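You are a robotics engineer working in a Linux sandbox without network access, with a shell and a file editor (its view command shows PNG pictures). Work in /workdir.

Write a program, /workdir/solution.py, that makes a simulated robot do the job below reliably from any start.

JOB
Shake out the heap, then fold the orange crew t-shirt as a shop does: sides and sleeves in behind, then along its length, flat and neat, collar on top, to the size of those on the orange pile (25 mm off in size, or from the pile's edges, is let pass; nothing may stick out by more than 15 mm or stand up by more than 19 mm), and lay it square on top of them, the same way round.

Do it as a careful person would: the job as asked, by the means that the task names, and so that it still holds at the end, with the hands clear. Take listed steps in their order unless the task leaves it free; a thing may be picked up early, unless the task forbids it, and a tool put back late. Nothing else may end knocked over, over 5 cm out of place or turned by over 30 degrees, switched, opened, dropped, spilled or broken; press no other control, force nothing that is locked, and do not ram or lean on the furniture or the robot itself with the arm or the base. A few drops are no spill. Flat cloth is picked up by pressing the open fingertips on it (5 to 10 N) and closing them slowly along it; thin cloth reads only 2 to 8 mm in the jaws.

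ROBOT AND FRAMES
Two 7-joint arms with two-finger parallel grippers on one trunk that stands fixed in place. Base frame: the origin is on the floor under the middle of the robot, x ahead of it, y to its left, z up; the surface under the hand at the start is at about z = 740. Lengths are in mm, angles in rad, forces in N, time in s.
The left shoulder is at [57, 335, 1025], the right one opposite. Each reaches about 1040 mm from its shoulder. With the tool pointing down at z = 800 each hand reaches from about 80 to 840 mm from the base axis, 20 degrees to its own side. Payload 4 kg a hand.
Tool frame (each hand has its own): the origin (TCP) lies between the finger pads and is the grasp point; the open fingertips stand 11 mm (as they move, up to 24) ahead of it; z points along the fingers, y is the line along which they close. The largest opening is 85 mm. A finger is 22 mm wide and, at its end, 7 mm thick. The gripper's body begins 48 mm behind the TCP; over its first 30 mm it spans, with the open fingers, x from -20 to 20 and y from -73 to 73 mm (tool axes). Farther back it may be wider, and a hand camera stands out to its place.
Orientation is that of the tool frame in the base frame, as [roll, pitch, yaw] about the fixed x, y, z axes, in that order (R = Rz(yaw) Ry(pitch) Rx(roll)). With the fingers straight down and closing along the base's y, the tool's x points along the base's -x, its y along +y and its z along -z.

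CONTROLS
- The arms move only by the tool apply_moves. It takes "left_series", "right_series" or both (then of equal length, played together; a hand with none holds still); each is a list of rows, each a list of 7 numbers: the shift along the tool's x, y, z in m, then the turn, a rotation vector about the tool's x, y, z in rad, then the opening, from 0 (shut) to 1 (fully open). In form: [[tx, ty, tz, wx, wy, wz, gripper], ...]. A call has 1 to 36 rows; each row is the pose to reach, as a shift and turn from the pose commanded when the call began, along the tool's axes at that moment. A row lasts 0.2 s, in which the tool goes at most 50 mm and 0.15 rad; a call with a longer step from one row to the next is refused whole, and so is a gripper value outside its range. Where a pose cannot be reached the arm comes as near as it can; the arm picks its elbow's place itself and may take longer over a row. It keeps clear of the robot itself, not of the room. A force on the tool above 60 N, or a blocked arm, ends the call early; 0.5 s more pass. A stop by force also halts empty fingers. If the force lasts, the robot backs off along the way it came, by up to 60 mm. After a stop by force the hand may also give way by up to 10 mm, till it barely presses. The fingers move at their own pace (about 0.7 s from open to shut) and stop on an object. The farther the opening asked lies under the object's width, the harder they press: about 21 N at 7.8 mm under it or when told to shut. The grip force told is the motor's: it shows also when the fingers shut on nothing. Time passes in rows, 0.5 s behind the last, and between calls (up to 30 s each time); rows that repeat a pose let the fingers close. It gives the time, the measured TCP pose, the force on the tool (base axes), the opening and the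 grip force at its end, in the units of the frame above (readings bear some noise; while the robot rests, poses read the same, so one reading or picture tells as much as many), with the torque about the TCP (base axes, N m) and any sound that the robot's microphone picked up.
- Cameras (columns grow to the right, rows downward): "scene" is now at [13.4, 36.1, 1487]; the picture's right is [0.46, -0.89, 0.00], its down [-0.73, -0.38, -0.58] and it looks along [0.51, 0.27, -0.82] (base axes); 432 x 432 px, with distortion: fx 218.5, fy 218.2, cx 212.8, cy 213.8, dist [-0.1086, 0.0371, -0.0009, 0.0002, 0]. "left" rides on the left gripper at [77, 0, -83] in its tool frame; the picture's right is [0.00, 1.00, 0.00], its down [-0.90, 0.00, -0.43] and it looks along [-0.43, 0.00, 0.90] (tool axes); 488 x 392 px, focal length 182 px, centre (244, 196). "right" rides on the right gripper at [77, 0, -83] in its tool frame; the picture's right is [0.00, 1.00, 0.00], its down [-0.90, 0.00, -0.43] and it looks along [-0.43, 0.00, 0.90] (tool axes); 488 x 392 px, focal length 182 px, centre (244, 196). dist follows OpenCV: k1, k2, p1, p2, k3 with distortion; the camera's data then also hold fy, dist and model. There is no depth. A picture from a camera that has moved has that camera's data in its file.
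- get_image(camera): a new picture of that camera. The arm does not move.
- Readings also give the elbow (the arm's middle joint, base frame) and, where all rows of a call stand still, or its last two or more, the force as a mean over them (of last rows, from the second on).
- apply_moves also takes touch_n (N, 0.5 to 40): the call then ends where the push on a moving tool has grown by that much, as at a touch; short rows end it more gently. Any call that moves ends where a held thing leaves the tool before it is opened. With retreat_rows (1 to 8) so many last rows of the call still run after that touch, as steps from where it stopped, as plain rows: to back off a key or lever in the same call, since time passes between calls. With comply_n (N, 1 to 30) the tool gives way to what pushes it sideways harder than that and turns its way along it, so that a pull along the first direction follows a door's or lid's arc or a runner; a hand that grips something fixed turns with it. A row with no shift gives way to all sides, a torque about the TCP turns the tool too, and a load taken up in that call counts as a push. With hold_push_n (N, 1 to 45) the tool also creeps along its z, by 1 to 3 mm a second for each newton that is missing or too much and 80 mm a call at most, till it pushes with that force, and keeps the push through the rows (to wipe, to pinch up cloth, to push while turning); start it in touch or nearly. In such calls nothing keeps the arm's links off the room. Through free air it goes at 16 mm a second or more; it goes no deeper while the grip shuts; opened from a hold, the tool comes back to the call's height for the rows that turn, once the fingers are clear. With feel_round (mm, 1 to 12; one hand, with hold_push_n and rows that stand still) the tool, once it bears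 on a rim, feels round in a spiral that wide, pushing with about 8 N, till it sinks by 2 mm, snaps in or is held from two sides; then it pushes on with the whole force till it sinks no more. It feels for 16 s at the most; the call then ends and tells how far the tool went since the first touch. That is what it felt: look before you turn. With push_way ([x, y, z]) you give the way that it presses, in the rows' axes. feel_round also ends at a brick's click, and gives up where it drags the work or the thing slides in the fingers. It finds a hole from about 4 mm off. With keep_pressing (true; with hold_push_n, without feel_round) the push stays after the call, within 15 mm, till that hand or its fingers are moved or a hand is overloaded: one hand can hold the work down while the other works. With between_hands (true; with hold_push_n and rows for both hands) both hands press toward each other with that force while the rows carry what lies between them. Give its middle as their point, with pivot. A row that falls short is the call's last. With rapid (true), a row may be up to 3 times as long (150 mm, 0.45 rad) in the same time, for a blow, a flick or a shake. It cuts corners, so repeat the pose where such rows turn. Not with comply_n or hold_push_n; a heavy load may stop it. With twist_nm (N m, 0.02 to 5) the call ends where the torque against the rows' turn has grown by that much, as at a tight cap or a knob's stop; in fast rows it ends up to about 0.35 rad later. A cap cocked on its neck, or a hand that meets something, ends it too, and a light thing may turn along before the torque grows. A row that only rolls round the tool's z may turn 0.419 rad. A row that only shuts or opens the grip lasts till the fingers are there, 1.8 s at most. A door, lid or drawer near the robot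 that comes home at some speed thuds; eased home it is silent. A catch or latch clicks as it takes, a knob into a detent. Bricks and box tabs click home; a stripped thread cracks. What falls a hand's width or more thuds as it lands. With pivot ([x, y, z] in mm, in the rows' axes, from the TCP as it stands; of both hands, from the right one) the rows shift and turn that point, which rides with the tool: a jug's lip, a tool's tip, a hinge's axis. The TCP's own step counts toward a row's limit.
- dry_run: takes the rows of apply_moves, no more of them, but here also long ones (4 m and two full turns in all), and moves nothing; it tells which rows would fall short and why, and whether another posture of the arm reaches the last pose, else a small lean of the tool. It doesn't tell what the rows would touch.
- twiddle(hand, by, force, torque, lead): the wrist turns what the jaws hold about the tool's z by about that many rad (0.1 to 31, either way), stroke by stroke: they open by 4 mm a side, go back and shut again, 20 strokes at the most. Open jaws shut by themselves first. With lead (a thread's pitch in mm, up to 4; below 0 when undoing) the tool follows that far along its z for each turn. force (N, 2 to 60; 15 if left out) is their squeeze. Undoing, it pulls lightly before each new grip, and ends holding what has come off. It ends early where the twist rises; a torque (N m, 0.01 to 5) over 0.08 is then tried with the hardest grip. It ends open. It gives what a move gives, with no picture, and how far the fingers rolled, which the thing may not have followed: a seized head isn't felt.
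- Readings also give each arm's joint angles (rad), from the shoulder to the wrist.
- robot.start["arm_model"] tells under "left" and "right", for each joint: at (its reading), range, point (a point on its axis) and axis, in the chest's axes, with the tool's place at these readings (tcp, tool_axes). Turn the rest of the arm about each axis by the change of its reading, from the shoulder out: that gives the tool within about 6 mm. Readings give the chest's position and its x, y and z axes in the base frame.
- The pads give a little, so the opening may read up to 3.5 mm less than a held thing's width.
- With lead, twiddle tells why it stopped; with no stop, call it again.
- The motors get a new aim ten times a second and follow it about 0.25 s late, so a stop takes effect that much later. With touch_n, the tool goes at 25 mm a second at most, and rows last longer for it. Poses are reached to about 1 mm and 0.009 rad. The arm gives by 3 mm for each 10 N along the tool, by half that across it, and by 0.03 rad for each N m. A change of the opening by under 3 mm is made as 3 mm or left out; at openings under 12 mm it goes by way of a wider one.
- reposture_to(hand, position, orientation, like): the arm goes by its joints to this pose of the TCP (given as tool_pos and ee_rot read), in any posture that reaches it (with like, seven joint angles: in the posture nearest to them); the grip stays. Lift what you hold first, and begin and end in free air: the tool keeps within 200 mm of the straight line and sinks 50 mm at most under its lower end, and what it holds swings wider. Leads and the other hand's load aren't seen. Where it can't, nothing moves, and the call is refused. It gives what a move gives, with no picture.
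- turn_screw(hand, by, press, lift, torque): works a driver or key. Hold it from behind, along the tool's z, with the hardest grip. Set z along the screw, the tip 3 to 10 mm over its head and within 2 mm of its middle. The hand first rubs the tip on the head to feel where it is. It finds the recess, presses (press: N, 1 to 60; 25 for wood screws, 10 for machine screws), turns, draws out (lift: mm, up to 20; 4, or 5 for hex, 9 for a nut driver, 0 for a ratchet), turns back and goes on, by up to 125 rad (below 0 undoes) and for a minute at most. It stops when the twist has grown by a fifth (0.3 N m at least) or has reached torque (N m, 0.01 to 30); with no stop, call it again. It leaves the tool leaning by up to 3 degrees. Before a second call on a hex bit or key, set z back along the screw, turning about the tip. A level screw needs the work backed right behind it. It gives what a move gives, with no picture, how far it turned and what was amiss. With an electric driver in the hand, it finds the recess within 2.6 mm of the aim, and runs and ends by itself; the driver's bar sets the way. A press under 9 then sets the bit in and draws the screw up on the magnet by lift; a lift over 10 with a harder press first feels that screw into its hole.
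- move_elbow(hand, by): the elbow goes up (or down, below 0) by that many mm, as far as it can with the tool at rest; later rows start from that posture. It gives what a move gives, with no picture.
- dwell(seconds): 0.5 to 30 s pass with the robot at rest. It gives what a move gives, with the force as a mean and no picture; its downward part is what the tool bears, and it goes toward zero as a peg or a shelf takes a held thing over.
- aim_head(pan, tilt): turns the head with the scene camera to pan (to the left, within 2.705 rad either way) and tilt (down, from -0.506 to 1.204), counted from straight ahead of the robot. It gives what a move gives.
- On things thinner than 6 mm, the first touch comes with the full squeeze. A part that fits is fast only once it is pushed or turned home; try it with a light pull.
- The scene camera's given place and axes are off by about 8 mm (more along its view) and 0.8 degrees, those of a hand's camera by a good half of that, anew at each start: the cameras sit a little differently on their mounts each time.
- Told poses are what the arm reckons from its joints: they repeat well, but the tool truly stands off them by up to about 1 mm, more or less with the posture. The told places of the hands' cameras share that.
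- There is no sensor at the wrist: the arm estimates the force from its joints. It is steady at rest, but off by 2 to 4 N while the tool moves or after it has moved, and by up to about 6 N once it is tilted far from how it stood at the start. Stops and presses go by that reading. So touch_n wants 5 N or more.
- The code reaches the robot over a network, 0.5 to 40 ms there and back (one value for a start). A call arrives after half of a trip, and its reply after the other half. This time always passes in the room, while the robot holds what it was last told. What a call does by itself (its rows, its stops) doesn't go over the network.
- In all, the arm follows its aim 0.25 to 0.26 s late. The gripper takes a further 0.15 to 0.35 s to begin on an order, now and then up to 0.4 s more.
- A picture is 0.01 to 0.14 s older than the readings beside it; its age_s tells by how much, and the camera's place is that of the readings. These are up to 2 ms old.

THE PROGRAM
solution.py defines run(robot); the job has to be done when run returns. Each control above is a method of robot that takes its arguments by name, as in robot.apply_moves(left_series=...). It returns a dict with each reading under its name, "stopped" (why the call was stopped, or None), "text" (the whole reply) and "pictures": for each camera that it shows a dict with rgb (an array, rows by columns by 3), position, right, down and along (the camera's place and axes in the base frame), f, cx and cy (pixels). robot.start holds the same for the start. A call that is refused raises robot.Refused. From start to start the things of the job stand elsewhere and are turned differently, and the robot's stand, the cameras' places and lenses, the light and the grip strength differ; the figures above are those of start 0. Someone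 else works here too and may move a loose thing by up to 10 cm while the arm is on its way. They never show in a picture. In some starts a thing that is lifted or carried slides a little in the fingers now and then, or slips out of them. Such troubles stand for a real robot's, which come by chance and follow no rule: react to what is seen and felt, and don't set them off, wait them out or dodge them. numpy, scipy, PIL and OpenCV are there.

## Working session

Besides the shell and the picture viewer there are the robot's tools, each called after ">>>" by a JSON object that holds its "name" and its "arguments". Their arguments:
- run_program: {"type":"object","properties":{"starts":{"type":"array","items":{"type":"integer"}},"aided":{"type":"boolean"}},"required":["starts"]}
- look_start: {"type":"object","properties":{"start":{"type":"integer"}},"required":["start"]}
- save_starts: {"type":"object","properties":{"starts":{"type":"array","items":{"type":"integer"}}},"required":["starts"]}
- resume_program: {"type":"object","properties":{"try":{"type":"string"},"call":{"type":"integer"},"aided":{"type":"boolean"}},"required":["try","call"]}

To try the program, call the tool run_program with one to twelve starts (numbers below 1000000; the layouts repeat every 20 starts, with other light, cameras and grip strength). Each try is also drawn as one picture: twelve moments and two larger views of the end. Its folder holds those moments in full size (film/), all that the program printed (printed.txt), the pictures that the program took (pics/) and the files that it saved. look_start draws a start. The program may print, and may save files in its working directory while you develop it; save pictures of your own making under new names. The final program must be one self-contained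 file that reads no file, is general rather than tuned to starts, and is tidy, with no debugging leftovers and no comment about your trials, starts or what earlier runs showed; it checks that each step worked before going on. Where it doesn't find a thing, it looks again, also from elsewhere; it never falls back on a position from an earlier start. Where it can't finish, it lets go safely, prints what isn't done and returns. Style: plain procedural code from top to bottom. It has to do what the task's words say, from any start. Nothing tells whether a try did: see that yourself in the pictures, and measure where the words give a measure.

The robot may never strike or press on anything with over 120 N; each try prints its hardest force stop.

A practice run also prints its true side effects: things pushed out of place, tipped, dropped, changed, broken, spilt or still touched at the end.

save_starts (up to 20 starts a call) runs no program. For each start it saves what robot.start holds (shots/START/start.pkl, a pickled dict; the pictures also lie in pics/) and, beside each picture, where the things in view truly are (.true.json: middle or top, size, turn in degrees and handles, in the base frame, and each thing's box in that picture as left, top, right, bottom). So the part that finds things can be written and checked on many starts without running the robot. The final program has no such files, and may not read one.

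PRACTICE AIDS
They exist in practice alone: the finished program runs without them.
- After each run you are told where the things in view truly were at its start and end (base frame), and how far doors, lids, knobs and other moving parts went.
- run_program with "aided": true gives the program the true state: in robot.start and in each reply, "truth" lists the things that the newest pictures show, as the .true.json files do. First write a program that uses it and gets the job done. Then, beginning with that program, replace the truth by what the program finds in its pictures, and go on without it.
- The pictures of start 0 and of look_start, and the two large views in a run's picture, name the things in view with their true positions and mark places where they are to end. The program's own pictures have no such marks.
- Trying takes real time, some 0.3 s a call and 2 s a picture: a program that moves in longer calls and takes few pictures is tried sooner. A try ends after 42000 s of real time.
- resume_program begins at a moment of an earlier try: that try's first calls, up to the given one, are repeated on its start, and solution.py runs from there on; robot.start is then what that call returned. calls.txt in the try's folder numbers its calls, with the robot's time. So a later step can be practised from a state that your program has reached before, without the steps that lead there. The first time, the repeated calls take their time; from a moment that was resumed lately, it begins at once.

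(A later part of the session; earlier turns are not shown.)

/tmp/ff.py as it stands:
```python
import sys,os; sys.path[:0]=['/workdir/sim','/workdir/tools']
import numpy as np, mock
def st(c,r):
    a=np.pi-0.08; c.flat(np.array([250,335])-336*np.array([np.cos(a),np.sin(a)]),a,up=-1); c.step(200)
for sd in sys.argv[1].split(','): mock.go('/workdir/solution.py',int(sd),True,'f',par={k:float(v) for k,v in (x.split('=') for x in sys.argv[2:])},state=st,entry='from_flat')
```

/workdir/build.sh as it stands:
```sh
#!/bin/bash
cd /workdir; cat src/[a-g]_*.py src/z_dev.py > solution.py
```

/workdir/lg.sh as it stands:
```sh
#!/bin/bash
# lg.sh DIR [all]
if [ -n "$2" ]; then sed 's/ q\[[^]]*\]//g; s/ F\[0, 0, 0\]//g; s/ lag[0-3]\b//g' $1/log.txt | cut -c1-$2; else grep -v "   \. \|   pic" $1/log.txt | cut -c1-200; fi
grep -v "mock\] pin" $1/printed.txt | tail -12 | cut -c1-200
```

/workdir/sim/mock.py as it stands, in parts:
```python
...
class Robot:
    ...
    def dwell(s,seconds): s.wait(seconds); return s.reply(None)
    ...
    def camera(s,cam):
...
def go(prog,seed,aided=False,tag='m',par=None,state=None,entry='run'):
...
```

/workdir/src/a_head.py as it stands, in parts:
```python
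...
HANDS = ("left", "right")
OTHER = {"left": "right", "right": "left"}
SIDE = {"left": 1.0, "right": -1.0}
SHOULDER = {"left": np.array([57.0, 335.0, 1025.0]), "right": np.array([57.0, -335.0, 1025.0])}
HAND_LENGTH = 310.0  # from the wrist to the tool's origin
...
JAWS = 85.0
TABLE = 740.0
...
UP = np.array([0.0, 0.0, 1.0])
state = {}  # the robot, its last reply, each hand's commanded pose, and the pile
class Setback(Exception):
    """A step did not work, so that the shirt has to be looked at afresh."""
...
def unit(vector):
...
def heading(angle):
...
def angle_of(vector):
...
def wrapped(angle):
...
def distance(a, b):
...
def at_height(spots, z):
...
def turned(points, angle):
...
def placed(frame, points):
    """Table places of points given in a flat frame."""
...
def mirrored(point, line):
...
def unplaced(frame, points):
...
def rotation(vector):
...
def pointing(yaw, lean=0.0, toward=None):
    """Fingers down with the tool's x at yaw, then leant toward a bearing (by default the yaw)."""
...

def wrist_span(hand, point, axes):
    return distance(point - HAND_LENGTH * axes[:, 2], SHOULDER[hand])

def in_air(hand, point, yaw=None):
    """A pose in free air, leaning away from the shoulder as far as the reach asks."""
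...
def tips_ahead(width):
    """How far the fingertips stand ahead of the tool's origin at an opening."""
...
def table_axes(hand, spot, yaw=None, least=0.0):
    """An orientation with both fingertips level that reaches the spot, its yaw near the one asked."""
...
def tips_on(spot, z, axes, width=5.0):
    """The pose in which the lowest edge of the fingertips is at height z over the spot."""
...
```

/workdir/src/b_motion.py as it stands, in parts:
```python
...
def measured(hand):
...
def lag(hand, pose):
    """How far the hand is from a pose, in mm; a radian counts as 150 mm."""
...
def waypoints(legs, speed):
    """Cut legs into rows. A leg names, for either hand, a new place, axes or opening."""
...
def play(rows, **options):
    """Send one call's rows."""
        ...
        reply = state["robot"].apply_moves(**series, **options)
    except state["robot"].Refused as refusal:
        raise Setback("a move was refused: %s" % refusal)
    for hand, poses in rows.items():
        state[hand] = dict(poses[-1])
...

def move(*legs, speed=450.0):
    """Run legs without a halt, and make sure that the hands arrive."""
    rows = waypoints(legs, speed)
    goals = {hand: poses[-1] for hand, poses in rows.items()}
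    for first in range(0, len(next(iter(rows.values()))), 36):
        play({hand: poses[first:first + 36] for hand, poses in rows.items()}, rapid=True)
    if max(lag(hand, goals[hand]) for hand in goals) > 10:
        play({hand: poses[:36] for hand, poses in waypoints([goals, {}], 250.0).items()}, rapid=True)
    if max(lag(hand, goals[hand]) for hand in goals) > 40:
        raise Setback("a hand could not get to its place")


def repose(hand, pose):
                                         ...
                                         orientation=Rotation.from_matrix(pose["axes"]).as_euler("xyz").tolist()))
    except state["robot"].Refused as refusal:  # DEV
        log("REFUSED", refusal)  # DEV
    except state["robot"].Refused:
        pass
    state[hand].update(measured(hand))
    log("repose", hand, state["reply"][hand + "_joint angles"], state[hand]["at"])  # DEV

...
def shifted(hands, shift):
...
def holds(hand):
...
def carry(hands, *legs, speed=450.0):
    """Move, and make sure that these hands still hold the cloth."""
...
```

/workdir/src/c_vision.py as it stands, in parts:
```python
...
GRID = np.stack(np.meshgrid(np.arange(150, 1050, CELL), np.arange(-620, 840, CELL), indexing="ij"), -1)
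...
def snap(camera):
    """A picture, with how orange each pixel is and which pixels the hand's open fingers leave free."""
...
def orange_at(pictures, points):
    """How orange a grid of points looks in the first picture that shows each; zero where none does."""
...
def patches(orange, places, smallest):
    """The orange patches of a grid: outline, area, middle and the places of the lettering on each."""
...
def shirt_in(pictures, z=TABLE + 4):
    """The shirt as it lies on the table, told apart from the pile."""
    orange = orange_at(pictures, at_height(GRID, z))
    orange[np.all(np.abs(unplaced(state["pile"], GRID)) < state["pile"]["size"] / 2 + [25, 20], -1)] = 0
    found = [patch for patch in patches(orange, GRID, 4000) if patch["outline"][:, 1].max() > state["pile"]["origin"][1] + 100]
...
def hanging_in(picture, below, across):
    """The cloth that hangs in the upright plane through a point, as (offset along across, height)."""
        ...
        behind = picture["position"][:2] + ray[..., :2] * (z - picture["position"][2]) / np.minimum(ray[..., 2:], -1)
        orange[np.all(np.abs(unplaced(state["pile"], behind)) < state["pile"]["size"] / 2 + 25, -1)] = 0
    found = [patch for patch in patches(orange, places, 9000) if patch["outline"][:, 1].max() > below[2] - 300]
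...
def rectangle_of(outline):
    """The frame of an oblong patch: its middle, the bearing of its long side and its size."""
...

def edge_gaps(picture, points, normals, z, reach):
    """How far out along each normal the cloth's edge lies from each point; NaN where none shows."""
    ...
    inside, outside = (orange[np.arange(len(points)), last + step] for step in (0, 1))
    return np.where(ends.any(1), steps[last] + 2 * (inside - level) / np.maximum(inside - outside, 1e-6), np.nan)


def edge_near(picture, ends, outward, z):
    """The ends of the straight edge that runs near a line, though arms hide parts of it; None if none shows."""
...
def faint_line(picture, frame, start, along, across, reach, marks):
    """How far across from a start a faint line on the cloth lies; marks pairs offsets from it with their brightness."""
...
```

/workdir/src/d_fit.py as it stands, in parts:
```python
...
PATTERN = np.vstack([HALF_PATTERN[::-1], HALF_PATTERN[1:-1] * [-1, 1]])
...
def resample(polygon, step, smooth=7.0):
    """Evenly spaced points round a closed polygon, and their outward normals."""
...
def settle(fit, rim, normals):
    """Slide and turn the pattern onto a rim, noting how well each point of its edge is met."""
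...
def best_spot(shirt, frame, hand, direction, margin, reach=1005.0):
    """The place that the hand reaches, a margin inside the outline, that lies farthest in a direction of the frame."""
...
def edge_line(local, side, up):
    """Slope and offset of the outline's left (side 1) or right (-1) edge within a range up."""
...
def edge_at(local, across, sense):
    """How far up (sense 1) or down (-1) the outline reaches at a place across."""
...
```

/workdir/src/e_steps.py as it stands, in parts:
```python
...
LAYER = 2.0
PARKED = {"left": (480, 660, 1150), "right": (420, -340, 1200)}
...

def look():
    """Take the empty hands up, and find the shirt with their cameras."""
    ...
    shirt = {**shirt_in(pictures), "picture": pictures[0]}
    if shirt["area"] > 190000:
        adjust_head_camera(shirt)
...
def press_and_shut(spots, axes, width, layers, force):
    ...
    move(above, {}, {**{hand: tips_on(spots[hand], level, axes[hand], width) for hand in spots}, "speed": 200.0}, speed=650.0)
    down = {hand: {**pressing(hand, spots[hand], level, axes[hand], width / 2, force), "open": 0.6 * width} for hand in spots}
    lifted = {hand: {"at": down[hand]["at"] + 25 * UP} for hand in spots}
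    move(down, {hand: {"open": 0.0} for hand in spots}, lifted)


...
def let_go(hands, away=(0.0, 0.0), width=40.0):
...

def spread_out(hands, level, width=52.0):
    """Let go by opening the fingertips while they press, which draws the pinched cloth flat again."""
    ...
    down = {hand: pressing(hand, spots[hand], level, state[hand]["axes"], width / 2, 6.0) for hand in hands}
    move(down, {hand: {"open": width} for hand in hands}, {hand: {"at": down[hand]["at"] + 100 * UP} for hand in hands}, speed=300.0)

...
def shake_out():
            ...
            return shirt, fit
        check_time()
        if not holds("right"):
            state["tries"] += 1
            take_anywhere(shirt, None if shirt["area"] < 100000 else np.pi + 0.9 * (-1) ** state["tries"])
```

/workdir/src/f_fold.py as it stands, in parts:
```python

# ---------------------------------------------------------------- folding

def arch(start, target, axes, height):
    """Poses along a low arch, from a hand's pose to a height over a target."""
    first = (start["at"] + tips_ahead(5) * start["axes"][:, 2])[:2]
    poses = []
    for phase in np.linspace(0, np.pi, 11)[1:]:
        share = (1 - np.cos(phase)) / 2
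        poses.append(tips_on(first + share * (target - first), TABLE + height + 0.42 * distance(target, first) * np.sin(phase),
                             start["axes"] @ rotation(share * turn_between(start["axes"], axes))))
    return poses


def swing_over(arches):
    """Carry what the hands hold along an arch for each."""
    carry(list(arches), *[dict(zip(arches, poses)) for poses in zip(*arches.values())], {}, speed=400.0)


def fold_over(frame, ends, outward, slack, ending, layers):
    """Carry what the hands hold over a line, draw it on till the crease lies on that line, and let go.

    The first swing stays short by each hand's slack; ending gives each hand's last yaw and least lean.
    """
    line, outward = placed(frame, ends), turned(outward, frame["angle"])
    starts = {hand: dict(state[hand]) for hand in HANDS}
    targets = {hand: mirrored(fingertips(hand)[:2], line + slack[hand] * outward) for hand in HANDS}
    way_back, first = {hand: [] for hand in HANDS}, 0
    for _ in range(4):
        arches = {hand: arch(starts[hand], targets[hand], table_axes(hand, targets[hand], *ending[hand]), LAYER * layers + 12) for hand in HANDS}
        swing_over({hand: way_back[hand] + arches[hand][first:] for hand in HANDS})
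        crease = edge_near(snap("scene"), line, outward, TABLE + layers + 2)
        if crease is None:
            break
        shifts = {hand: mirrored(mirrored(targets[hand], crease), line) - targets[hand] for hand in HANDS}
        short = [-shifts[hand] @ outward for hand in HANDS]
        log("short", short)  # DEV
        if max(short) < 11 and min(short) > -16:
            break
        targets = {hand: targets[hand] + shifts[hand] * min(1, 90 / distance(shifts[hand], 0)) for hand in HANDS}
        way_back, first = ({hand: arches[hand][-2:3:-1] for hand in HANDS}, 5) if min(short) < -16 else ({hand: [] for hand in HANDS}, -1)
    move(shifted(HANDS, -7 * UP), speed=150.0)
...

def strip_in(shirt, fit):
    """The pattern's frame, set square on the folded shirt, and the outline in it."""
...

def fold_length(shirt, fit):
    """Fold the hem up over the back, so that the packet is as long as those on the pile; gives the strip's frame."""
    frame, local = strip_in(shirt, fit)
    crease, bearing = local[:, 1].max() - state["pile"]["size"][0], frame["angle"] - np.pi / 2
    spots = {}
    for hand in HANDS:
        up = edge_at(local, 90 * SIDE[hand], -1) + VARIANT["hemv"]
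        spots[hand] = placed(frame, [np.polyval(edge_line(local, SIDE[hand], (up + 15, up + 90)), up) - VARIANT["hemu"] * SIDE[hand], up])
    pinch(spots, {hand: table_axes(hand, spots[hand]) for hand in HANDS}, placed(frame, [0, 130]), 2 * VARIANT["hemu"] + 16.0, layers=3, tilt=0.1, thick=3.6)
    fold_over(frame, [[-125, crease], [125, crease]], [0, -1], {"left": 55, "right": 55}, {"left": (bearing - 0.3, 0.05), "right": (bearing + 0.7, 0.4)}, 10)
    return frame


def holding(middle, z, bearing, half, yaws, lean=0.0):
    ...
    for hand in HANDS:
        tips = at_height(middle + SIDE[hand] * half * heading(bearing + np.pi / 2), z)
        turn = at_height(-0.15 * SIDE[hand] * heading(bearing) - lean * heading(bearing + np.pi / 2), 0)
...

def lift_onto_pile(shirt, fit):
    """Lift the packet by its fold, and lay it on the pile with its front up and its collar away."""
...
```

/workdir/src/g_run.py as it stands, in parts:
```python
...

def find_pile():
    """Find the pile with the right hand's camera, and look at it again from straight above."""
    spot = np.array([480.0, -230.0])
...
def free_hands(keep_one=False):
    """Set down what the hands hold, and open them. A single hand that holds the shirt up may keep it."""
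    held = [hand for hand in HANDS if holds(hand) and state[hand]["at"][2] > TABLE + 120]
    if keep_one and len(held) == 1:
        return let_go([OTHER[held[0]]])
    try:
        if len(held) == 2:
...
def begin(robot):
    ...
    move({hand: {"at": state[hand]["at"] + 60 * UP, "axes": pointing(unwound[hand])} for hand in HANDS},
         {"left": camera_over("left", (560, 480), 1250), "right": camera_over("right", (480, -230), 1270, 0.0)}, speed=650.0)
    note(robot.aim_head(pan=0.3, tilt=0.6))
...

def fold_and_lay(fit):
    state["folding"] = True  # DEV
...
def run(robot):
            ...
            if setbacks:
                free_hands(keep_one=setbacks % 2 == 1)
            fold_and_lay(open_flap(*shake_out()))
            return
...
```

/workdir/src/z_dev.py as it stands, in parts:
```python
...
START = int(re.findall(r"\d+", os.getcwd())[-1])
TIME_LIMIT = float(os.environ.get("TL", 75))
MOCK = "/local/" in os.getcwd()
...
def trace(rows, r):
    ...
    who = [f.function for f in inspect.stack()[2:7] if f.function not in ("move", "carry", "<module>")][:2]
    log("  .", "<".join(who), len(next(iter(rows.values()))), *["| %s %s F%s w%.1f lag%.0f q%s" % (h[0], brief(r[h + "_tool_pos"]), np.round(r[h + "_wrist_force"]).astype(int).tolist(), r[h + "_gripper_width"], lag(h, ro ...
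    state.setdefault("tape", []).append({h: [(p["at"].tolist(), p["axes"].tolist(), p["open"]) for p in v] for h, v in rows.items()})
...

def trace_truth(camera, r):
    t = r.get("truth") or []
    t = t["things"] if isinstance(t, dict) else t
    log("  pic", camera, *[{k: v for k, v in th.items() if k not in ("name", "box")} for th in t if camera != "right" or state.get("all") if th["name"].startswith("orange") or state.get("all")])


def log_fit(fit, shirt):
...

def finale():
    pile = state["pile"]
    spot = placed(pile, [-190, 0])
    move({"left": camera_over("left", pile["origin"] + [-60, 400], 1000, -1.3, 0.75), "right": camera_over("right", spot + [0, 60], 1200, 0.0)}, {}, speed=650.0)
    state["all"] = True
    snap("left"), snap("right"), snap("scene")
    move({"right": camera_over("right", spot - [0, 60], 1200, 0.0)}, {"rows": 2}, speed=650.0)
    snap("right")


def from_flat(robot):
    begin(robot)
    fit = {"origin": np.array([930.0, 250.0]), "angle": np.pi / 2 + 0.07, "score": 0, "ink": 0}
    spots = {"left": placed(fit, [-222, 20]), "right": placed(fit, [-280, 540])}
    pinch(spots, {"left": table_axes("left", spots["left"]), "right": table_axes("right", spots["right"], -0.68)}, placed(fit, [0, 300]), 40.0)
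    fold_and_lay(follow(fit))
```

View /workdir/view/x.png

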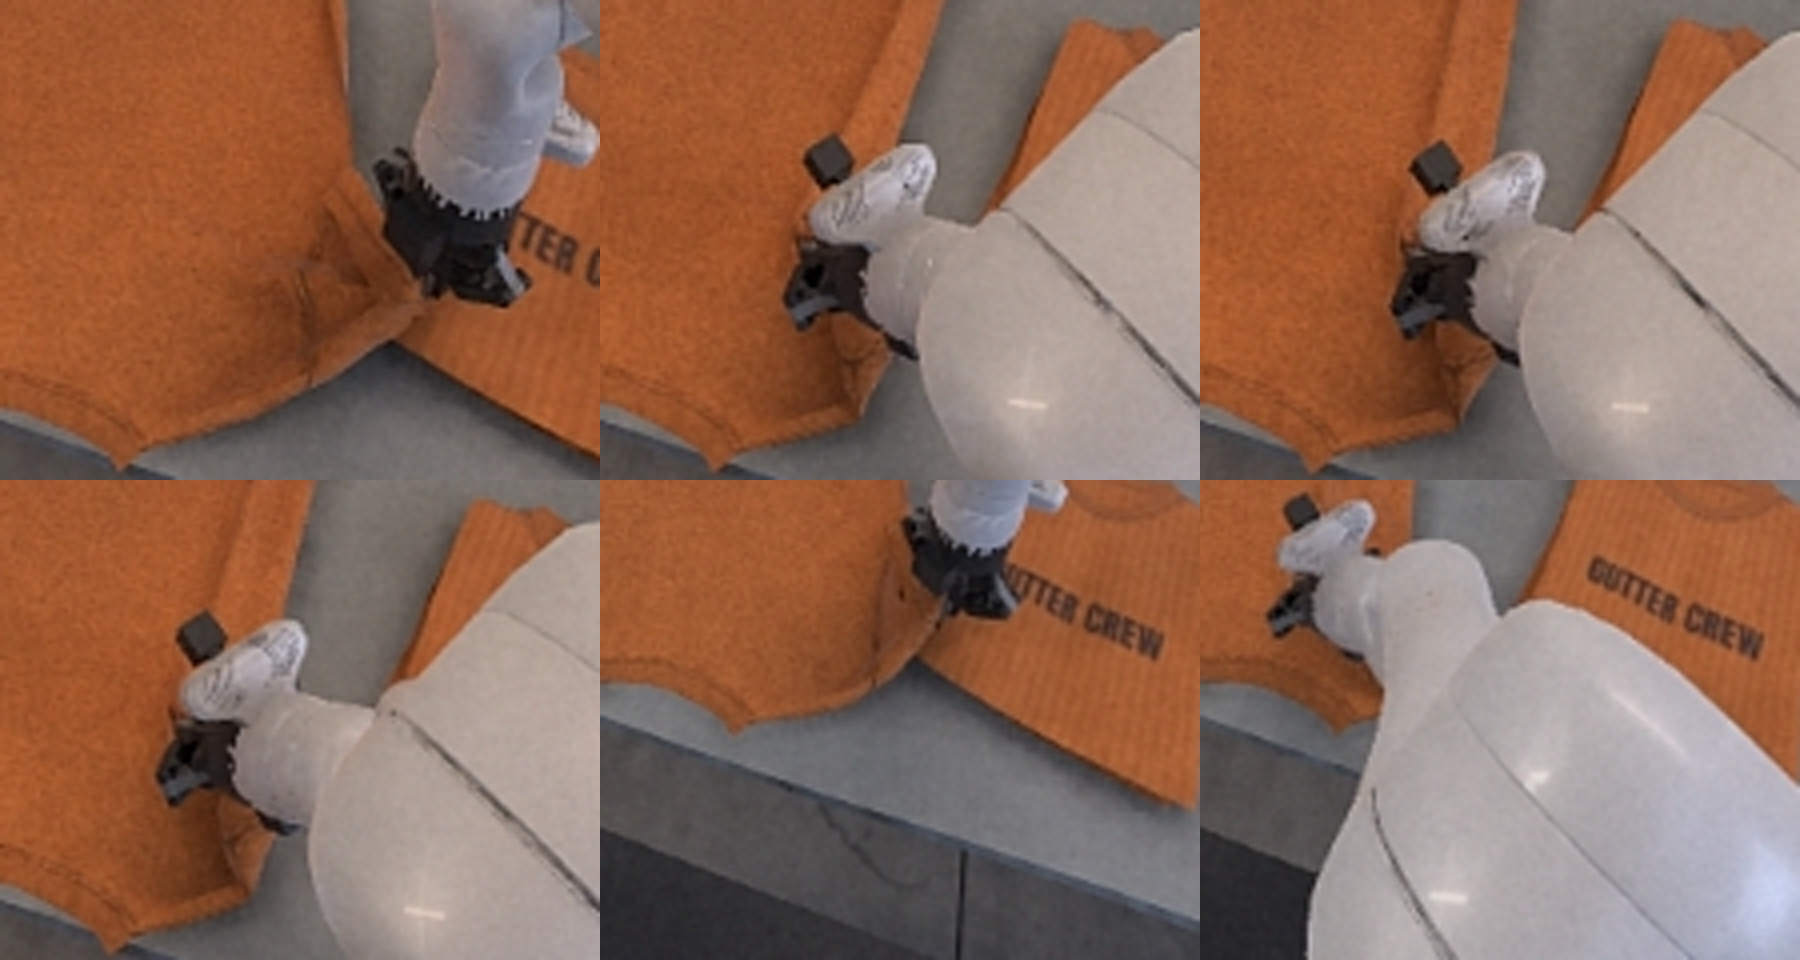

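```bash
cd /workdir; python3 - <<'EOF'
import re
def sub(path, old, new, count=1):
    s=open(path).read()
    assert s.count(old)>=1, (path, old[:60])
    open(path,'w').write(s.replace(old,new,count))
def replace_def(path, name, new):
    s=open(path).read()
    m=re.search(r'^def %s\(.*?(?=^\n\n\S|\Z)'%name, s, re.S|re.M)
    assert m,(path,name)
    open(path,'w').write(s[:m.start()]+new+s[m.end():] if new else s[:m.start()]+s[m.end()+2:])
import builtins; 
open('tools/ed.py','w').write('''import re
def sub(path, old, new, count=1):
    s=open(path).read()
    assert s.count(old)>=1, (path, old[:60])
    open(path,'w').write(s.replace(old,new,count))
def replace_def(path, name, new):
    s=open(path).read()
    m=re.search(r'^def %s\\(.*?(?=^\\n\\n\\S|\\Z)'%name, s, re.S|re.M)
    assert m,(path,name)
    open(path,'w').write(s[:m.start()]+new+s[m.end():] if new else s[:m.start()]+s[m.end()+2:])
''')

# ---- geometry
sub('src/a_head.py','def wrist_span(', '''def tilt_and_yaw(axes):
    """An orientation as the turn that leans it from upright, and its yaw."""
    tilt = unit(np.cross(axes[:, 2], UP)) * np.arccos(np.clip(-axes[2, 2], -1, 1))
    return tilt, angle_of((rotation(-tilt) @ axes)[:, 0])


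def wrist_span(''')

# ---- motion
sub('src/b_motion.py','''    except state["robot"].Refused as refusal:
        raise Setback("a move was refused: %s" % refusal)
''','''    except state["robot"].Refused as refusal:  # DEV
        log("REFUSED", refusal)  # DEV
        reply, options = state["robot"].dwell(seconds=0.5), {}  # DEV
    except state["robot"].Refused:
        reply, options = state["robot"].dwell(seconds=0.5), {}
''')
replace_def('src/b_motion.py','move','''def move(*legs, speed=450.0):
    """Run legs in calls of a few seconds each, and make sure that the hands arrive."""
    rows = waypoints(legs, speed)
    count = len(next(iter(rows.values())))
    for part in np.array_split(np.arange(count), int(np.ceil(count / 15))):
        play({hand: [poses[row] for row in part] for hand, poses in rows.items()}, rapid=True)
        goals = {hand: poses[part[-1]] for hand, poses in rows.items()}
        if max(lag(hand, goals[hand]) for hand in goals) > 10:
            play({hand: poses[:36] for hand, poses in waypoints([goals, {}], 250.0).items()}, rapid=True)
        if max(lag(hand, goals[hand]) for hand in goals) > 40:
            raise Setback("a hand could not get to its place")
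''')

# ---- vision
sub('src/c_vision.py','def edge_gaps(','''def behind_arms(picture, points):
    """Which of these points an arm may hide from the head's camera."""
    links = []
    for hand in HANDS:
        pose = measured(hand)
        joints = [SHOULDER[hand], state["reply"][hand + "_elbow"],
                  *(pose["at"] + pose["axes"] @ point for point in ([0, 0, -HAND_LENGTH], [40, 0, -170], [25, 0, -70]))]
        links += [np.linspace(first, second, 14) for first, second in zip(joints, joints[1:])]
    arms, rays = np.vstack(links) - picture["position"], points - picture["position"]
    along = rays @ arms.T / np.linalg.norm(rays, axis=1, keepdims=True)
    return ((arms ** 2).sum(1) - along ** 2).min(1) < 66 ** 2


def edge_gaps(''')
sub('src/c_vision.py','''    return np.where(ends.any(1), steps[last] + 2 * (inside - level) / np.maximum(inside - outside, 1e-6), np.nan)
''','''    shown = ends.any(1) & ~behind_arms(picture, at_height(points + steps[last, None] * normals, z))
    return np.where(shown, steps[last] + 2 * (inside - level) / np.maximum(inside - outside, 1e-6), np.nan)
''')
replace_def('src/d_fit.py','follow','''def anchored(frame, shirt, direction, level):
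    """The frame, tied to the part of the outline that lies beyond a level in one of its directions."""
    rim, normals = resample(unplaced(frame, shirt["outline"]), 8)
    part = rim @ direction > level
    return {**frame, "rim": rim[part], "normals": normals[part]}


def follow(frame, picture):
    """Where an anchored frame has slid to, as the head's camera sees it, and what share of its rim is in place."""
    rim, normals = placed(frame, frame["rim"]), turned(frame["normals"], frame["angle"])
    gaps, middle = edge_gaps(picture, rim, normals, TABLE + 5, 44), rim.mean(0)
    effects = np.c_[normals, (turned(rim - middle, np.pi / 2) * normals).sum(1) / 200]
    step = np.zeros(3)
    for width in (25, 16, 11, 8, 6, 6):
        weight = np.nan_to_num(1 / (1 + ((gaps - effects @ step) / width) ** 2) ** 2)
        step = np.linalg.solve(effects.T * weight @ effects + 0.7 * np.eye(3), effects.T * weight @ np.nan_to_num(gaps))
    in_view = max(np.sum(~behind_arms(picture, at_height(rim, TABLE))), 20)
    log("follow", step, weight.sum(), in_view, len(rim))  # DEV
    return {**frame, "origin": turned(frame["origin"] - middle, step[2] / 200) + middle + step[:2],
            "angle": frame["angle"] + step[2] / 200, "in place": weight.sum() / in_view}
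''')

# ---- handling
sub('src/e_steps.py','shirt["area"] > 190000','shirt["area"] > 165000 and not state["head"]')
sub('src/e_steps.py','''    down = {hand: {**pressing(hand, spots[hand], level, axes[hand], width / 2, force), "open": 0.6 * width} for hand in spots}
    lifted = {hand: {"at": down[hand]["at"] + 25 * UP} for hand in spots}
    move(down, {hand: {"open": 0.0} for hand in spots}, lifted)
''','''    down = {hand: pressing(hand, spots[hand], level, axes[hand], width / 2, force)["at"] for hand in spots}
    move({hand: {"at": down[hand] - 3 * np.cross(axes[hand][:, 1], UP), "open": 0.6 * width} for hand in spots},
         {hand: {"at": down[hand], "open": 0.0} for hand in spots})
    move({"rows": 3}, shifted(spots, 25 * UP))
''')
replace_def('src/e_steps.py','pinch','''def pinch(spots, axes, inward, width, layers=2, force=8.0, tilt=0.0, thickness=(1.0, JAWS)):
    """Pinch the cloth at a spot for each hand, till it has a thickness in the jaws.

    With too little a hand tries again harder and farther in, with too much more lightly.
    With a tilt, the outer finger stands lower than the inner one, and scoops up the edge.
    """
    closing = {hand: axes[hand][:, 1] * np.sign(axes[hand][:2, 1] @ (inward - spots[hand])) for hand in spots}
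    axes = {hand: rotation(tilt * np.cross(closing[hand], UP)) @ axes[hand] for hand in spots}
    wanting, effort = list(spots), 0
    for attempt in (1, 2, 3):
        again = {hand: spots[hand] + 8 * max(effort, 0) * unit(inward - spots[hand]) for hand in wanting}
        log("pinch", again, width * 1.22 ** effort)  # DEV
        press_and_shut(again, axes, min(width * 1.22 ** effort, JAWS), layers, force + 2 * effort)
        got = {hand: state["reply"][hand + "_gripper_width"] for hand in spots}
        wanting = [hand for hand in spots if not thickness[0] < got[hand] < thickness[1]]
        if not wanting or attempt == 3:
            break
        if any(holds(hand) for hand in wanting):
            spread_out(wanting, TABLE + LAYER * layers, width, 40)
        effort += 1 if got[wanting[0]] <= thickness[0] else -1
    if not all(holds(hand) for hand in spots):
        let_go(list(spots))
        raise Setback("the fingers closed on nothing")
''')
sub('src/e_steps.py','def spread_out(hands, level, width=52.0):','def spread_out(hands, level, width=52.0, rise=100):')
sub('src/e_steps.py','down[hand]["at"] + 100 * UP','down[hand]["at"] + rise * UP')
sub('src/e_steps.py','def look():','''def picture_from_above(spot):
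    """The right hand's picture of what lies at a spot; always taken alike, so that the camera's errors cancel."""
    poses = {"right": camera_over("right", spot - [30, 0], 1230, 0.0, 0.15)}
    if spot[1] > 0:
        poses["left"] = {**in_air("left", PARKED["left"]), "open": JAWS}
    move(poses, {}, speed=650.0)
    return snap("right")


def look():''')

# ---- folding
s=open('src/f_fold.py').read()
head='''

# ---------------------------------------------------------------- folding

def arch(first, target, start, end, height):
    """Poses along an arch on which a flap hangs without pulling, turning from one orientation to another."""
    (tilt, yaw), (last_tilt, last_yaw) = tilt_and_yaw(start), tilt_and_yaw(end)
    return [tips_on(first + share * (target - first), TABLE + height + 0.42 * distance(target, first) * np.sin(np.pi * share),
                    rotation(tilt + share * (last_tilt - tilt)) @ pointing(yaw + share * wrapped(last_yaw - yaw)))
            for share in np.linspace(0.125, 1, 8)]


def swing_over(arches):
    """Carry what the hands hold along an arch for each, slowing down at the end."""
    legs = [dict(zip(arches, poses)) for poses in zip(*arches.values())]
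    carry(list(arches), *legs[:-1], {**legs[-1], "speed": 200.0}, {}, speed=450.0)


def fold_over(frame, ends, outward, grips, slack, ending, layers):
    """Carry what the hands hold over a line of an anchored frame till the crease lies on it, and let go.

    grips are the places where the held cloth would lie flat, slack is what the bend takes up on the way
    of each hand, and ending gives the last orientation of a hand that has to turn with the cloth.
    """
    start, line, out = {hand: state[hand]["axes"] for hand in HANDS}, placed(frame, ends), turned(outward, frame["angle"])
    targets = {hand: mirrored(grips[hand], line) + slack[hand] * out for hand in HANDS}
    way_back, first = {hand: [] for hand in HANDS}, 0
    for _ in range(4):
        arches = {hand: arch(grips[hand], targets[hand], start[hand], ending.get(hand, table_axes(hand, targets[hand], None, 0.55)),
                             LAYER * layers + 12) for hand in HANDS}
        swing_over({hand: way_back[hand] + arches[hand][first:] for hand in HANDS})
        picture = snap("scene")
        frame = follow(frame, picture)
        line = placed(frame, ends)
        crease = edge_near(picture, line, out, TABLE + layers + 2)
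        if crease is None:
            break
        shifts = {hand: mirrored(mirrored(targets[hand], crease), line) - targets[hand] for hand in HANDS}
        short = [-shifts[hand] @ out for hand in HANDS]
        log("short", short)  # DEV
        if max(short) < 13 and min(short) > -16:
            break
        targets = {hand: targets[hand] + shifts[hand] * min(1, 80 / distance(shifts[hand], 0)) for hand in HANDS}
        first = 3 if min(short) < -16 else 6
        way_back = {hand: arches[hand][-2:first - 2:-1] for hand in HANDS}
    move(shifted(HANDS, -7 * UP), speed=150.0)
    let_go(HANDS, -38 * out, 24.0)
    return frame


def held_places():
    return {hand: fingertips(hand)[:2] for hand in HANDS}


def open_flap(shirt, fit):
    """Turn the folded corner of the hem out, so that the shirt lies open; the left hand keeps it.

    The corner is found by the hem's stitching and the shadow of the side's edge.
    """
    stitch = 208 + faint_line(shirt["picture"], fit, np.array([208, 430]), np.array([0, -150]), [1, 0], 33, [(-7, 0.5), (0, -1), (7, 0.5)])
    edge = 480 + faint_line(shirt["picture"], fit, np.array([180, 480]), np.array([-110, 0]), [0, 1], 48, [(-4, 1), (3, -1)])
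    log("flap", stitch, edge)  # DEV
    spot, target = placed(fit, [stitch - 3, edge - VARIANT["flapv"]]), placed(fit, [-182, 30])
    pinch({"left": spot}, {"left": table_axes("left", spot, 1.5)}, placed(fit, [0, 247]), 31.0, layers=5, force=4.0, thickness=(1.0, 3.85))
    swing_over({"left": arch(spot, target, state["left"]["axes"], table_axes("left", target), 36)})
    frame = follow(anchored(fit, shirt, [1, 0.55], 285), snap("scene"))
    if frame["in place"] < 0.35 and not MOCK:
        raise Setback("the shirt did not open flat")
    return frame


def strip_width(up):
    """How wide the shirt is folded: a little narrower toward the hem, which is to lie hidden."""
    return state["pile"]["size"][1] + np.interp(up, [0, 600], [-18, 3])


def fold_right_side(frame):
    """Fold the side whose sleeve and corner the hands hold onto the back."""
    move(shifted(["right"], 15 * UP))
    grips = {"left": placed(frame, [-212, 20]), "right": placed(frame, [-VARIANT["sleeve"], 542])}
    return fold_over(frame, [[-strip_width(up) / 2, up] for up in (20, 560)], [-1, 0], grips, {"left": 22, "right": 30},
                     {"right": pointing(0.9, 0.65)}, 5)


def fold_left_side(shirt, fit):
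    """Fold the other side onto the back, so that the strip is as wide as the pile."""
    other = edge_line(unplaced(fit, shirt["outline"]), -1, (40, 580))
    ends = [[np.polyval(other, up) + strip_width(up), up] for up in (20, 560)]
    points = {"right": best_spot(shirt, fit, "right", [1, 0.5], 16), "left": best_spot(shirt, fit, "left", [1, -1], 16)}
    log("side", points, ends, np.polyval(other, [20, 560]))  # DEV
    if points["left"][0] - ends[0][0] < 45 or points["right"][0] - ends[1][0] < 90:
        raise Setback("a side does not lie out for folding")
    spots = {hand: placed(fit, points[hand]) for hand in HANDS}
    pinch(spots, {hand: table_axes(hand, spots[hand], None, lean) for hand, lean in zip(HANDS, (0.58, 0.86))}, placed(fit, [0, 300]), 38.0)
    frame = follow(anchored(fit, shirt, [-1, 0], -60), snap("scene"))
    return fold_over(frame, ends, [1, 0], held_places(), {"left": 22, "right": 48}, {"right": pointing(VARIANT["turn"], 0.35, 1.1)}, 6)


'''
i=s.index('def strip_in(')
open('src/f_fold.py','w').write(head+s[i:])
replace_def('src/f_fold.py','fold_length','''def fold_length(shirt, fit):
    """Fold the hem up over the back, so that the packet is as long as those on the pile."""
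    frame, local = strip_in(shirt, fit)
    crease, bearing = local[:, 1].max() - state["pile"]["size"][0] - 3, frame["angle"] - np.pi / 2
    spots = {}
    for hand in HANDS:
        up = edge_at(local, 90 * SIDE[hand], -1) + 17
        spots[hand] = placed(frame, [np.polyval(edge_line(local, SIDE[hand], (up + 15, up + 90)), up) - 14 * SIDE[hand], up])
    pinch(spots, {hand: table_axes(hand, spots[hand]) for hand in HANDS}, placed(frame, [0, 130]), 44.0, layers=3, tilt=0.1)
    frame = follow(anchored(frame, shirt, [0, 1], crease + 90), snap("scene"))
    ending = {hand: pointing(bearing - SIDE[hand] * VARIANT["hemturn"], 0.42, bearing - SIDE[hand] * 1.45) for hand in HANDS}
    return fold_over(frame, [[-125, crease], [125, crease]], [0, -1], held_places(), {"left": 60, "right": 60}, ending, 12)
''')
replace_def('src/f_fold.py','holding','''def holding(middle, z, bearing, yaws, stagger=np.zeros(3)):
    """Both hands at the packet's grips, to either side of a point and across a bearing, the left one staggered."""
    poses = {}
    for hand in HANDS:
        tips = at_height(middle + SIDE[hand] * GRIP * heading(bearing + np.pi / 2), z) + SIDE[hand] * stagger
        axes = rotation(at_height(-0.15 * SIDE[hand] * heading(bearing), 0)) @ in_air(hand, tips, bearing + yaws[hand])["axes"]
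        poses[hand] = {"at": tips - tips_ahead(5) * axes[:, 2], "axes": axes}
    return poses


def skew_of_packet(middle, z, bearing):
    """By how much the hanging packet's middle line runs off to the left, for each mm down."""
    outline = hanging_in(snap("scene"), at_height(middle, z), at_height(heading(bearing + np.pi / 2), 0)[:2])["outline"]
    sides = [edge_line(outline, side, (outline[:, 1].min() + 60, z - 70)) for side in (-1, 1)]
    log("hangs", [[np.polyval(line, z - down) for down in (0, 350)] for line in sides], z - outline[:, 1].min())  # DEV
    return np.clip(-np.mean(sides, axis=0)[0], -0.12, 0.12)
''')
replace_def('src/f_fold.py','lift_onto_pile','''def lift_onto_pile(frame):
    """Lift the packet by its fold, and lay it on the pile with its front up and its collar away."""
    find_pile(state["pile"]["origin"])
    packet, pile = shirt_in([picture_from_above(placed(frame, [0, 490]))], TABLE + 12), state["pile"]
    frame, local = strip_in(packet, frame)
    crease = [edge_at(local, SIDE[hand] * (GRIP - 10), -1) for hand in HANDS]
    length = local[:, 1].max() - np.mean(crease)
    log("packet", crease, length)  # DEV
    spots = {hand: placed(frame, [SIDE[hand] * GRIP, up + 18]) for hand, up in zip(HANDS, crease)}
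    start, bearing = np.mean(list(spots.values()), axis=0), frame["angle"] - np.pi / 2
    pinch(spots, {hand: table_axes(hand, spots[hand], bearing - SIDE[hand] * 1.45, 0.2) for hand in HANDS}, packet["middle"],
          64.0, layers=3, tilt=0.16, thickness=(5.0, JAWS))
    yaws = {hand: angle_of(state[hand]["axes"][:, 0]) - bearing for hand in HANDS}
    clear, way = pile["top"] + length + 20, -(length - 15) * heading(bearing)
    rising = [holding(start + 0.7 * (1 - np.cos(phase)) * way, TABLE + 25 + (length - 15) * np.sin(phase), bearing, yaws)
              for phase in (0.4, 0.8, 1.2, 1.57)]
    shown = np.array([560.0, 60.0])
    carry(HANDS, *rising, holding(start + 0.5 * way, clear, bearing, yaws), holding(shown, clear, 0.04, yaws), {"rows": 2}, speed=350.0)
    skew = skew_of_packet(shown, clear, 0.04) * VARIANT["skew"]
    far, near = length / 2 + VARIANT["beyond"], -length / 2 + 34
    course = [(far, length + 20, 0.0), (far, length - 10, 0.0), (far - 40, length - 40, 0.1), (far - 120, length - 115, 0.4),
              (near + 120, 135, 0.9), (near + 40, 60, 1.3), (near, 22, 1.5)]
    legs = [holding(placed(pile, [along, 0]), pile["top"] + height, pile["angle"], yaws,
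                    skew * GRIP * at_height(np.sin(slope) * heading(pile["angle"]), -np.cos(slope))) for along, height, slope in course]
    carry(HANDS, legs[0], {"rows": 2}, speed=350.0)
    peek("over pile")  # DEV
    carry(HANDS, *legs[1:], {}, speed=250.0)
    peek("on pile")  # DEV
    let_go(HANDS, -48 * heading(pile["angle"]), 30.0)
''')
sub('src/f_fold.py','def arch(','GRIP = 108.0  # how far to either side of its middle the folded packet is held\n\n\ndef arch(')
sub('src/f_fold.py','at_height(heading(bearing + np.pi / 2), 0)[:2]','heading(bearing + np.pi / 2)')

# ---- job
replace_def('src/g_run.py','find_pile','''def find_pile(spot):
    """Look for the pile near a spot, till it is seen from straight above."""
    for _ in range(4):
        found = patches(orange_at([picture_from_above(spot)], at_height(GRID, TABLE + 32)), GRID, 40000)
        if not found:
            spot = spot + [-90, 0]
            continue
        pile = rectangle_of(min(found, key=lambda patch: distance(patch["middle"], spot))["outline"])
        spot, last = pile["origin"], spot
        if distance(spot, last) < 25:
            break
    state["pile"] = {**pile, "top": TABLE + 39}
    log("pile", state["pile"])  # DEV
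''')
replace_def('src/g_run.py','fold_and_lay','''def fold_and_lay(frame):
    frame = fold_right_side(frame)
    state["folding"] = True  # DEV
    shirt = look()
    fit = settle(frame, *resample(shirt["outline"], 4))
    log_fit(fit, shirt)  # DEV
    frame = fold_left_side(shirt, fit)
    lift_onto_pile(fold_length(look(), frame))
    finale()  # DEV
''')
sub('src/g_run.py','camera_over("right", (480, -230), 1270, 0.0)}','camera_over("right", (590, -250), 1230, 0.0, 0.15)}')
sub('src/g_run.py','    find_pile()\n','    find_pile(np.array([620.0, -250.0]))\n')
sub('src/g_run.py','''    held = [hand for hand in HANDS if holds(hand) and state[hand]["at"][2] > TABLE + 120]
    if keep_one and len(held) == 1:
        return let_go([OTHER[held[0]]])
''','''    if keep_one and holds("right"):
        return let_go(["left"])
    held = [hand for hand in HANDS if holds(hand) and state[hand]["at"][2] > TABLE + 120]
''')
sub('src/g_run.py','''                free_hands(keep_one=setbacks % 2 == 1)
''','''                check_time()
                free_hands(keep_one=setbacks % 3 > 0)
''')
sub('src/c_vision.py','state["pile"]["size"] / 2 + [25, 20]','state["pile"]["size"] / 2 + [35, 25]')
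sub('src/c_vision.py','state["pile"]["size"] / 2 + 25,','state["pile"]["size"] / 2 + 32,')

# ---- dev
s=open('src/z_dev.py').read()
s=re.sub(r'VARIANT = dict\(.*?\)\nT0', '''VARIANT = dict(flapv=(17, 24)[K // 6], sleeve=(305, 330)[K % 2], turn=(-0.2, -0.8)[K // 2 % 2], hemturn=(1.6, 2.3)[(K + K // 4) % 2],
               skew=1.0, beyond=(10, 30)[K // 3 % 2])
T0''', s, flags=re.S).replace('"TL", 75','"TL", 90')
open('src/z_dev.py','w').write(s)
replace_def('src/z_dev.py','finale','''def finale():
    pile = state["pile"]
    spot = pile["origin"] - [30, 0]
    state["all"] = True
    for again in (0, 1):
        move({"left": camera_over("left", pile["origin"] + [-60, 400], 1000, -1.3, 0.75), "right": camera_over("right", spot + [0, 60], 1230, 0.0, 0.15)}, {}, speed=650.0)
        snap("left"), snap("right")
        move({"right": camera_over("right", spot - [0, 60], 1230, 0.0, 0.15)}, {"rows": 2}, speed=650.0)
        snap("right")
        if again or K % 2:
            break
        legs = []
        for across in (80, 0, -80):
            at = placed(pile, [60, across])
            axes = table_axes("right", at)
            high, low = ({"right": {**tips_on(at, pile["top"] + z, axes, 40), "open": 40}} for z in (65, 15))
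            legs += [high, {**low, "speed": 130}, {}, high]
        move(*legs[:1], {}, speed=650.0)
        move(*legs[1:], speed=400.0)
''')
sub('src/z_dev.py','    fold_and_lay(follow(fit))','    fold_and_lay(follow(anchored(fit, {"outline": placed(fit, PATTERN)}, [1, 0.55], 285), snap("scene")))')
sub('src/z_dev.py','''np.round(r[h + "_joint angles"], 1).tolist()) for h in rows]''','''np.round(r[h + "_joint angles"], 1).tolist()) for h in rows]''')
sub('src/z_dev.py','''def trace_truth(camera, r):
''','''def trace_truth(camera, r):
    if camera == "scene":
        import json
        state.setdefault("arms", []).append({k: np.asarray(v).tolist() for k, v in state["reply"].items() if k.endswith(("_elbow", "_tool_pos", "_ee_rot"))})
        json.dump(state["arms"], open("arms.json", "w"))
''')
EOF
./build.sh; python3 -m pyflakes solution.py 2>/dev/null | head; cat tools/ff.py; cat tools/clr.py | head -40; grep -n "def dwell\|elbow" sim/mock.py | head
```

```text
import sys,os; sys.path[:0]=['/workdir/sim','/workdir/tools']
import numpy as np, mock
def st(c,r):
    a=np.pi+0.07; c.flat(np.array([930,250])+336*np.array([np.cos(a),np.sin(a)]),a,up=-1); c.step(200)
for sd in sys.argv[1].split(','): mock.go('/workdir/solution.py',int(sd),True,'f',par={k:float(v) for k,v in (x.split('=') for x in sys.argv[2:])},state=st,entry='from_flat')
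import sys,pickle; sys.path[:0]=['/workdir/sim']
import kin, numpy as np
fr=pickle.load(open(sys.argv[1]+'/frames.pkl','rb'))
print(' '.join('%.1f:%d'%(t,kin.clearance(a['left'][0],a['right'][0])['arms']) for t,X,a in fr if kin.clearance(a['left'][0],a['right'][0])['arms']<70))
159:    def dwell(s,seconds): s.wait(seconds); return s.reply(None)
196:            a=s.a[h]; r.update({h+'_tool_pos':a['p'].round(1).tolist(),h+'_ee_rot':Rot.from_matrix(a['R']).as_euler('xyz').round(3).tolist(),h+'_wrist_force':a['F'].round(1).tolist(),h+'_gripper_width':round(a['w'] if a['pin'] is not None or not a['stall'] else 0.,1),h+'_grasp_force':21. if a['stall'] else 0.,h+'_joint angles':a['q'].round(3).tolist(),h+'_elbow':kin.fk(h,a['q'])[2][3].round(1).tolist()})
```

```bash
cd /workdir; (VAR=0 python3 tools/ff.py 1 > /tmp/f1.txt 2>&1 &) ; VAR=3 python3 tools/ff.py 2 > /tmp/f2.txt 2>&1; sleep 5; tail -5 /tmp/f1.txt /tmp/f2.txt; ./lg.sh local/f_1 170 | grep -v "  pic"; python3 tools/clr.py local/f_1; python3 tools/clr.py local/f_2
```

```text
2.9   . begin<from_flat 12 | l [524,470,1142] w85.0 | r [525,-248,1136] w85.0  t0
4.9   . picture_from_above<find_pile 2 | r [526,-250,1136] w85.0  t0
5.8   . picture_from_above<find_pile 2 | r [564,-254,1136] w85.0  t0
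7.1   . picture_from_above<find_pile 4 | l [480,659,1150] w85.0 | r [532,48,1136] w85.0  t1
8.2   . picture_from_above<find_pile 3 | l [480,660,1150] w85.0 | r [487,180,1125] w85.0 lag22  t1
9.1   . picture_from_above<find_pile 2 | l [480,660,1150] w85.0 | r [487,180,1124] w85.0 lag22  t1
9.1 pile {origin=[561,196] angle=1.27 size=[671,465] top=779}
9.1 pinch {left=[926,27] right=[411,-67]} 40
11.6   . press_and_shut<pinch 10 | l [912,32,769] F[0, 0, 6] w40.0 lag4 | r [411,-67,768] F[0, 0, 6] w40.0 lag4  t3
12.5   . press_and_shut<pinch 2 | l [912,32,771] F[0, 0, 16] w1.5 lag5 | r [411,-67,769] F[0, 0, 16] w1.5 lag5  t4
13.8   . press_and_shut<pinch 4 | l [911,32,790] w1.5 | r [411,-67,788] w1.5  t7
13.8 follow [9,11,1.70] 9 20 127
14.5   . fold_right_side<fold_and_lay 1 | r [411,-67,804] w1.5  t8
16.8   . swing_over<fold_over 9 | l [925,13,787] w1.5 | r [403,21,788] w1.5  t11
16.8 follow [12,1.77,4.65] 24 32 127
16.8 edge 19 0.09 0.51 [58,-3.80]
16.8 short [110,-10]
18.3   . swing_over<fold_over 5 | l [916,90,788] w1.5 | r [396,10,788] w1.5  t14
18.3 follow [-1.56,4.71,0.38] 27 30 127
18.3 edge 31 0.06 0.79 [-12,-2.99]
18.3 short [-22,-5.48]
21.0   . swing_over<fold_over 11 | l [919,69,788] w1.5 | r [397,4.60,788] w1.5  t18
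21.0 follow [-1.69,0.38,0.37] 26 29 127
21.0 edge 22 0.25 0.79 [30,-6.21]
21.0 short [55,-14]
22.5   . swing_over<fold_over 5 | l [909,122,789] w1.5 | r [397,-10,788] w1.5  t20
22.5 follow [-1.18,0.85,0.92] 24 25 127
22.5 edge 30 0.04 0.72 [-31,13]
22.5 short [-57,29]
23.2   . fold_over<fold_right_side 1 | l [909,122,782] w1.5 | r [397,-10,781] w1.5  t22
24.7   . let_go<fold_over 4 | l [906,160,880] w24.0 | r [394,28,879] w24.0  t23
26.6   . look<fold_and_lay 7 | l [358,380,1294] w85.0 | r [372,36,1192] w85.0  t24
28.9 repose right [0.95,0.11,0.04,1.36,0.09,1.26,-0.23] [372,36,1193]
28.9 FIT {score=0 origin=[936,252] angle=1.62 ink=0 face=None area=36 neck=0.00 sh=[0.00,0.00] sl=[0.00,0.00] side=[0.09,0.00] hem=[0.06,0.43]}
                                                         ~~~~~~~~^^^
  File "/workdir/solution.py", line 1162, in from_flat
    fold_and_lay(follow(anchored(fit, {"outline": placed(fit, PATTERN)}, [1, 0.55], 285), snap("scene")))
    ~~~~~~~~~~~~^^^^^^^^^^^^^^^^^^^^^^^^^^^^^^^^^^^^^^^^^^^^^^^^^^^^^^^^^^^^^^^^^^^^^^^^^^^^^^^^^^^^^^^^^
  File "/workdir/solution.py", line 1051, in fold_and_lay
    frame = fold_left_side(shirt, fit)
  File "/workdir/solution.py", line 908, in fold_left_side
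    other = edge_line(unplaced(fit, shirt["outline"]), -1, (40, 580))
  File "/workdir/solution.py", line 559, in edge_line
    raise Setback("the shirt has lost its shape")
sol.Setback: the shirt has lost its shape
END t=29 active=14 real=24 maxF=17 {'arms': (114, 11.6), 'mast': (-88, 25.2), 'table': (56, 11.6), 'wall': (99, 16.4), 'self': (111, 23.0)}

26.5:38 27.0:54 27.5:58 28.0:59 28.5:59 29.0:59 29.5:50 30.0:26 30.5:38 72.5:56 73.0:52 73.5:65 75.5:59 76.0:68tail: option used in invalid context -- 5
```

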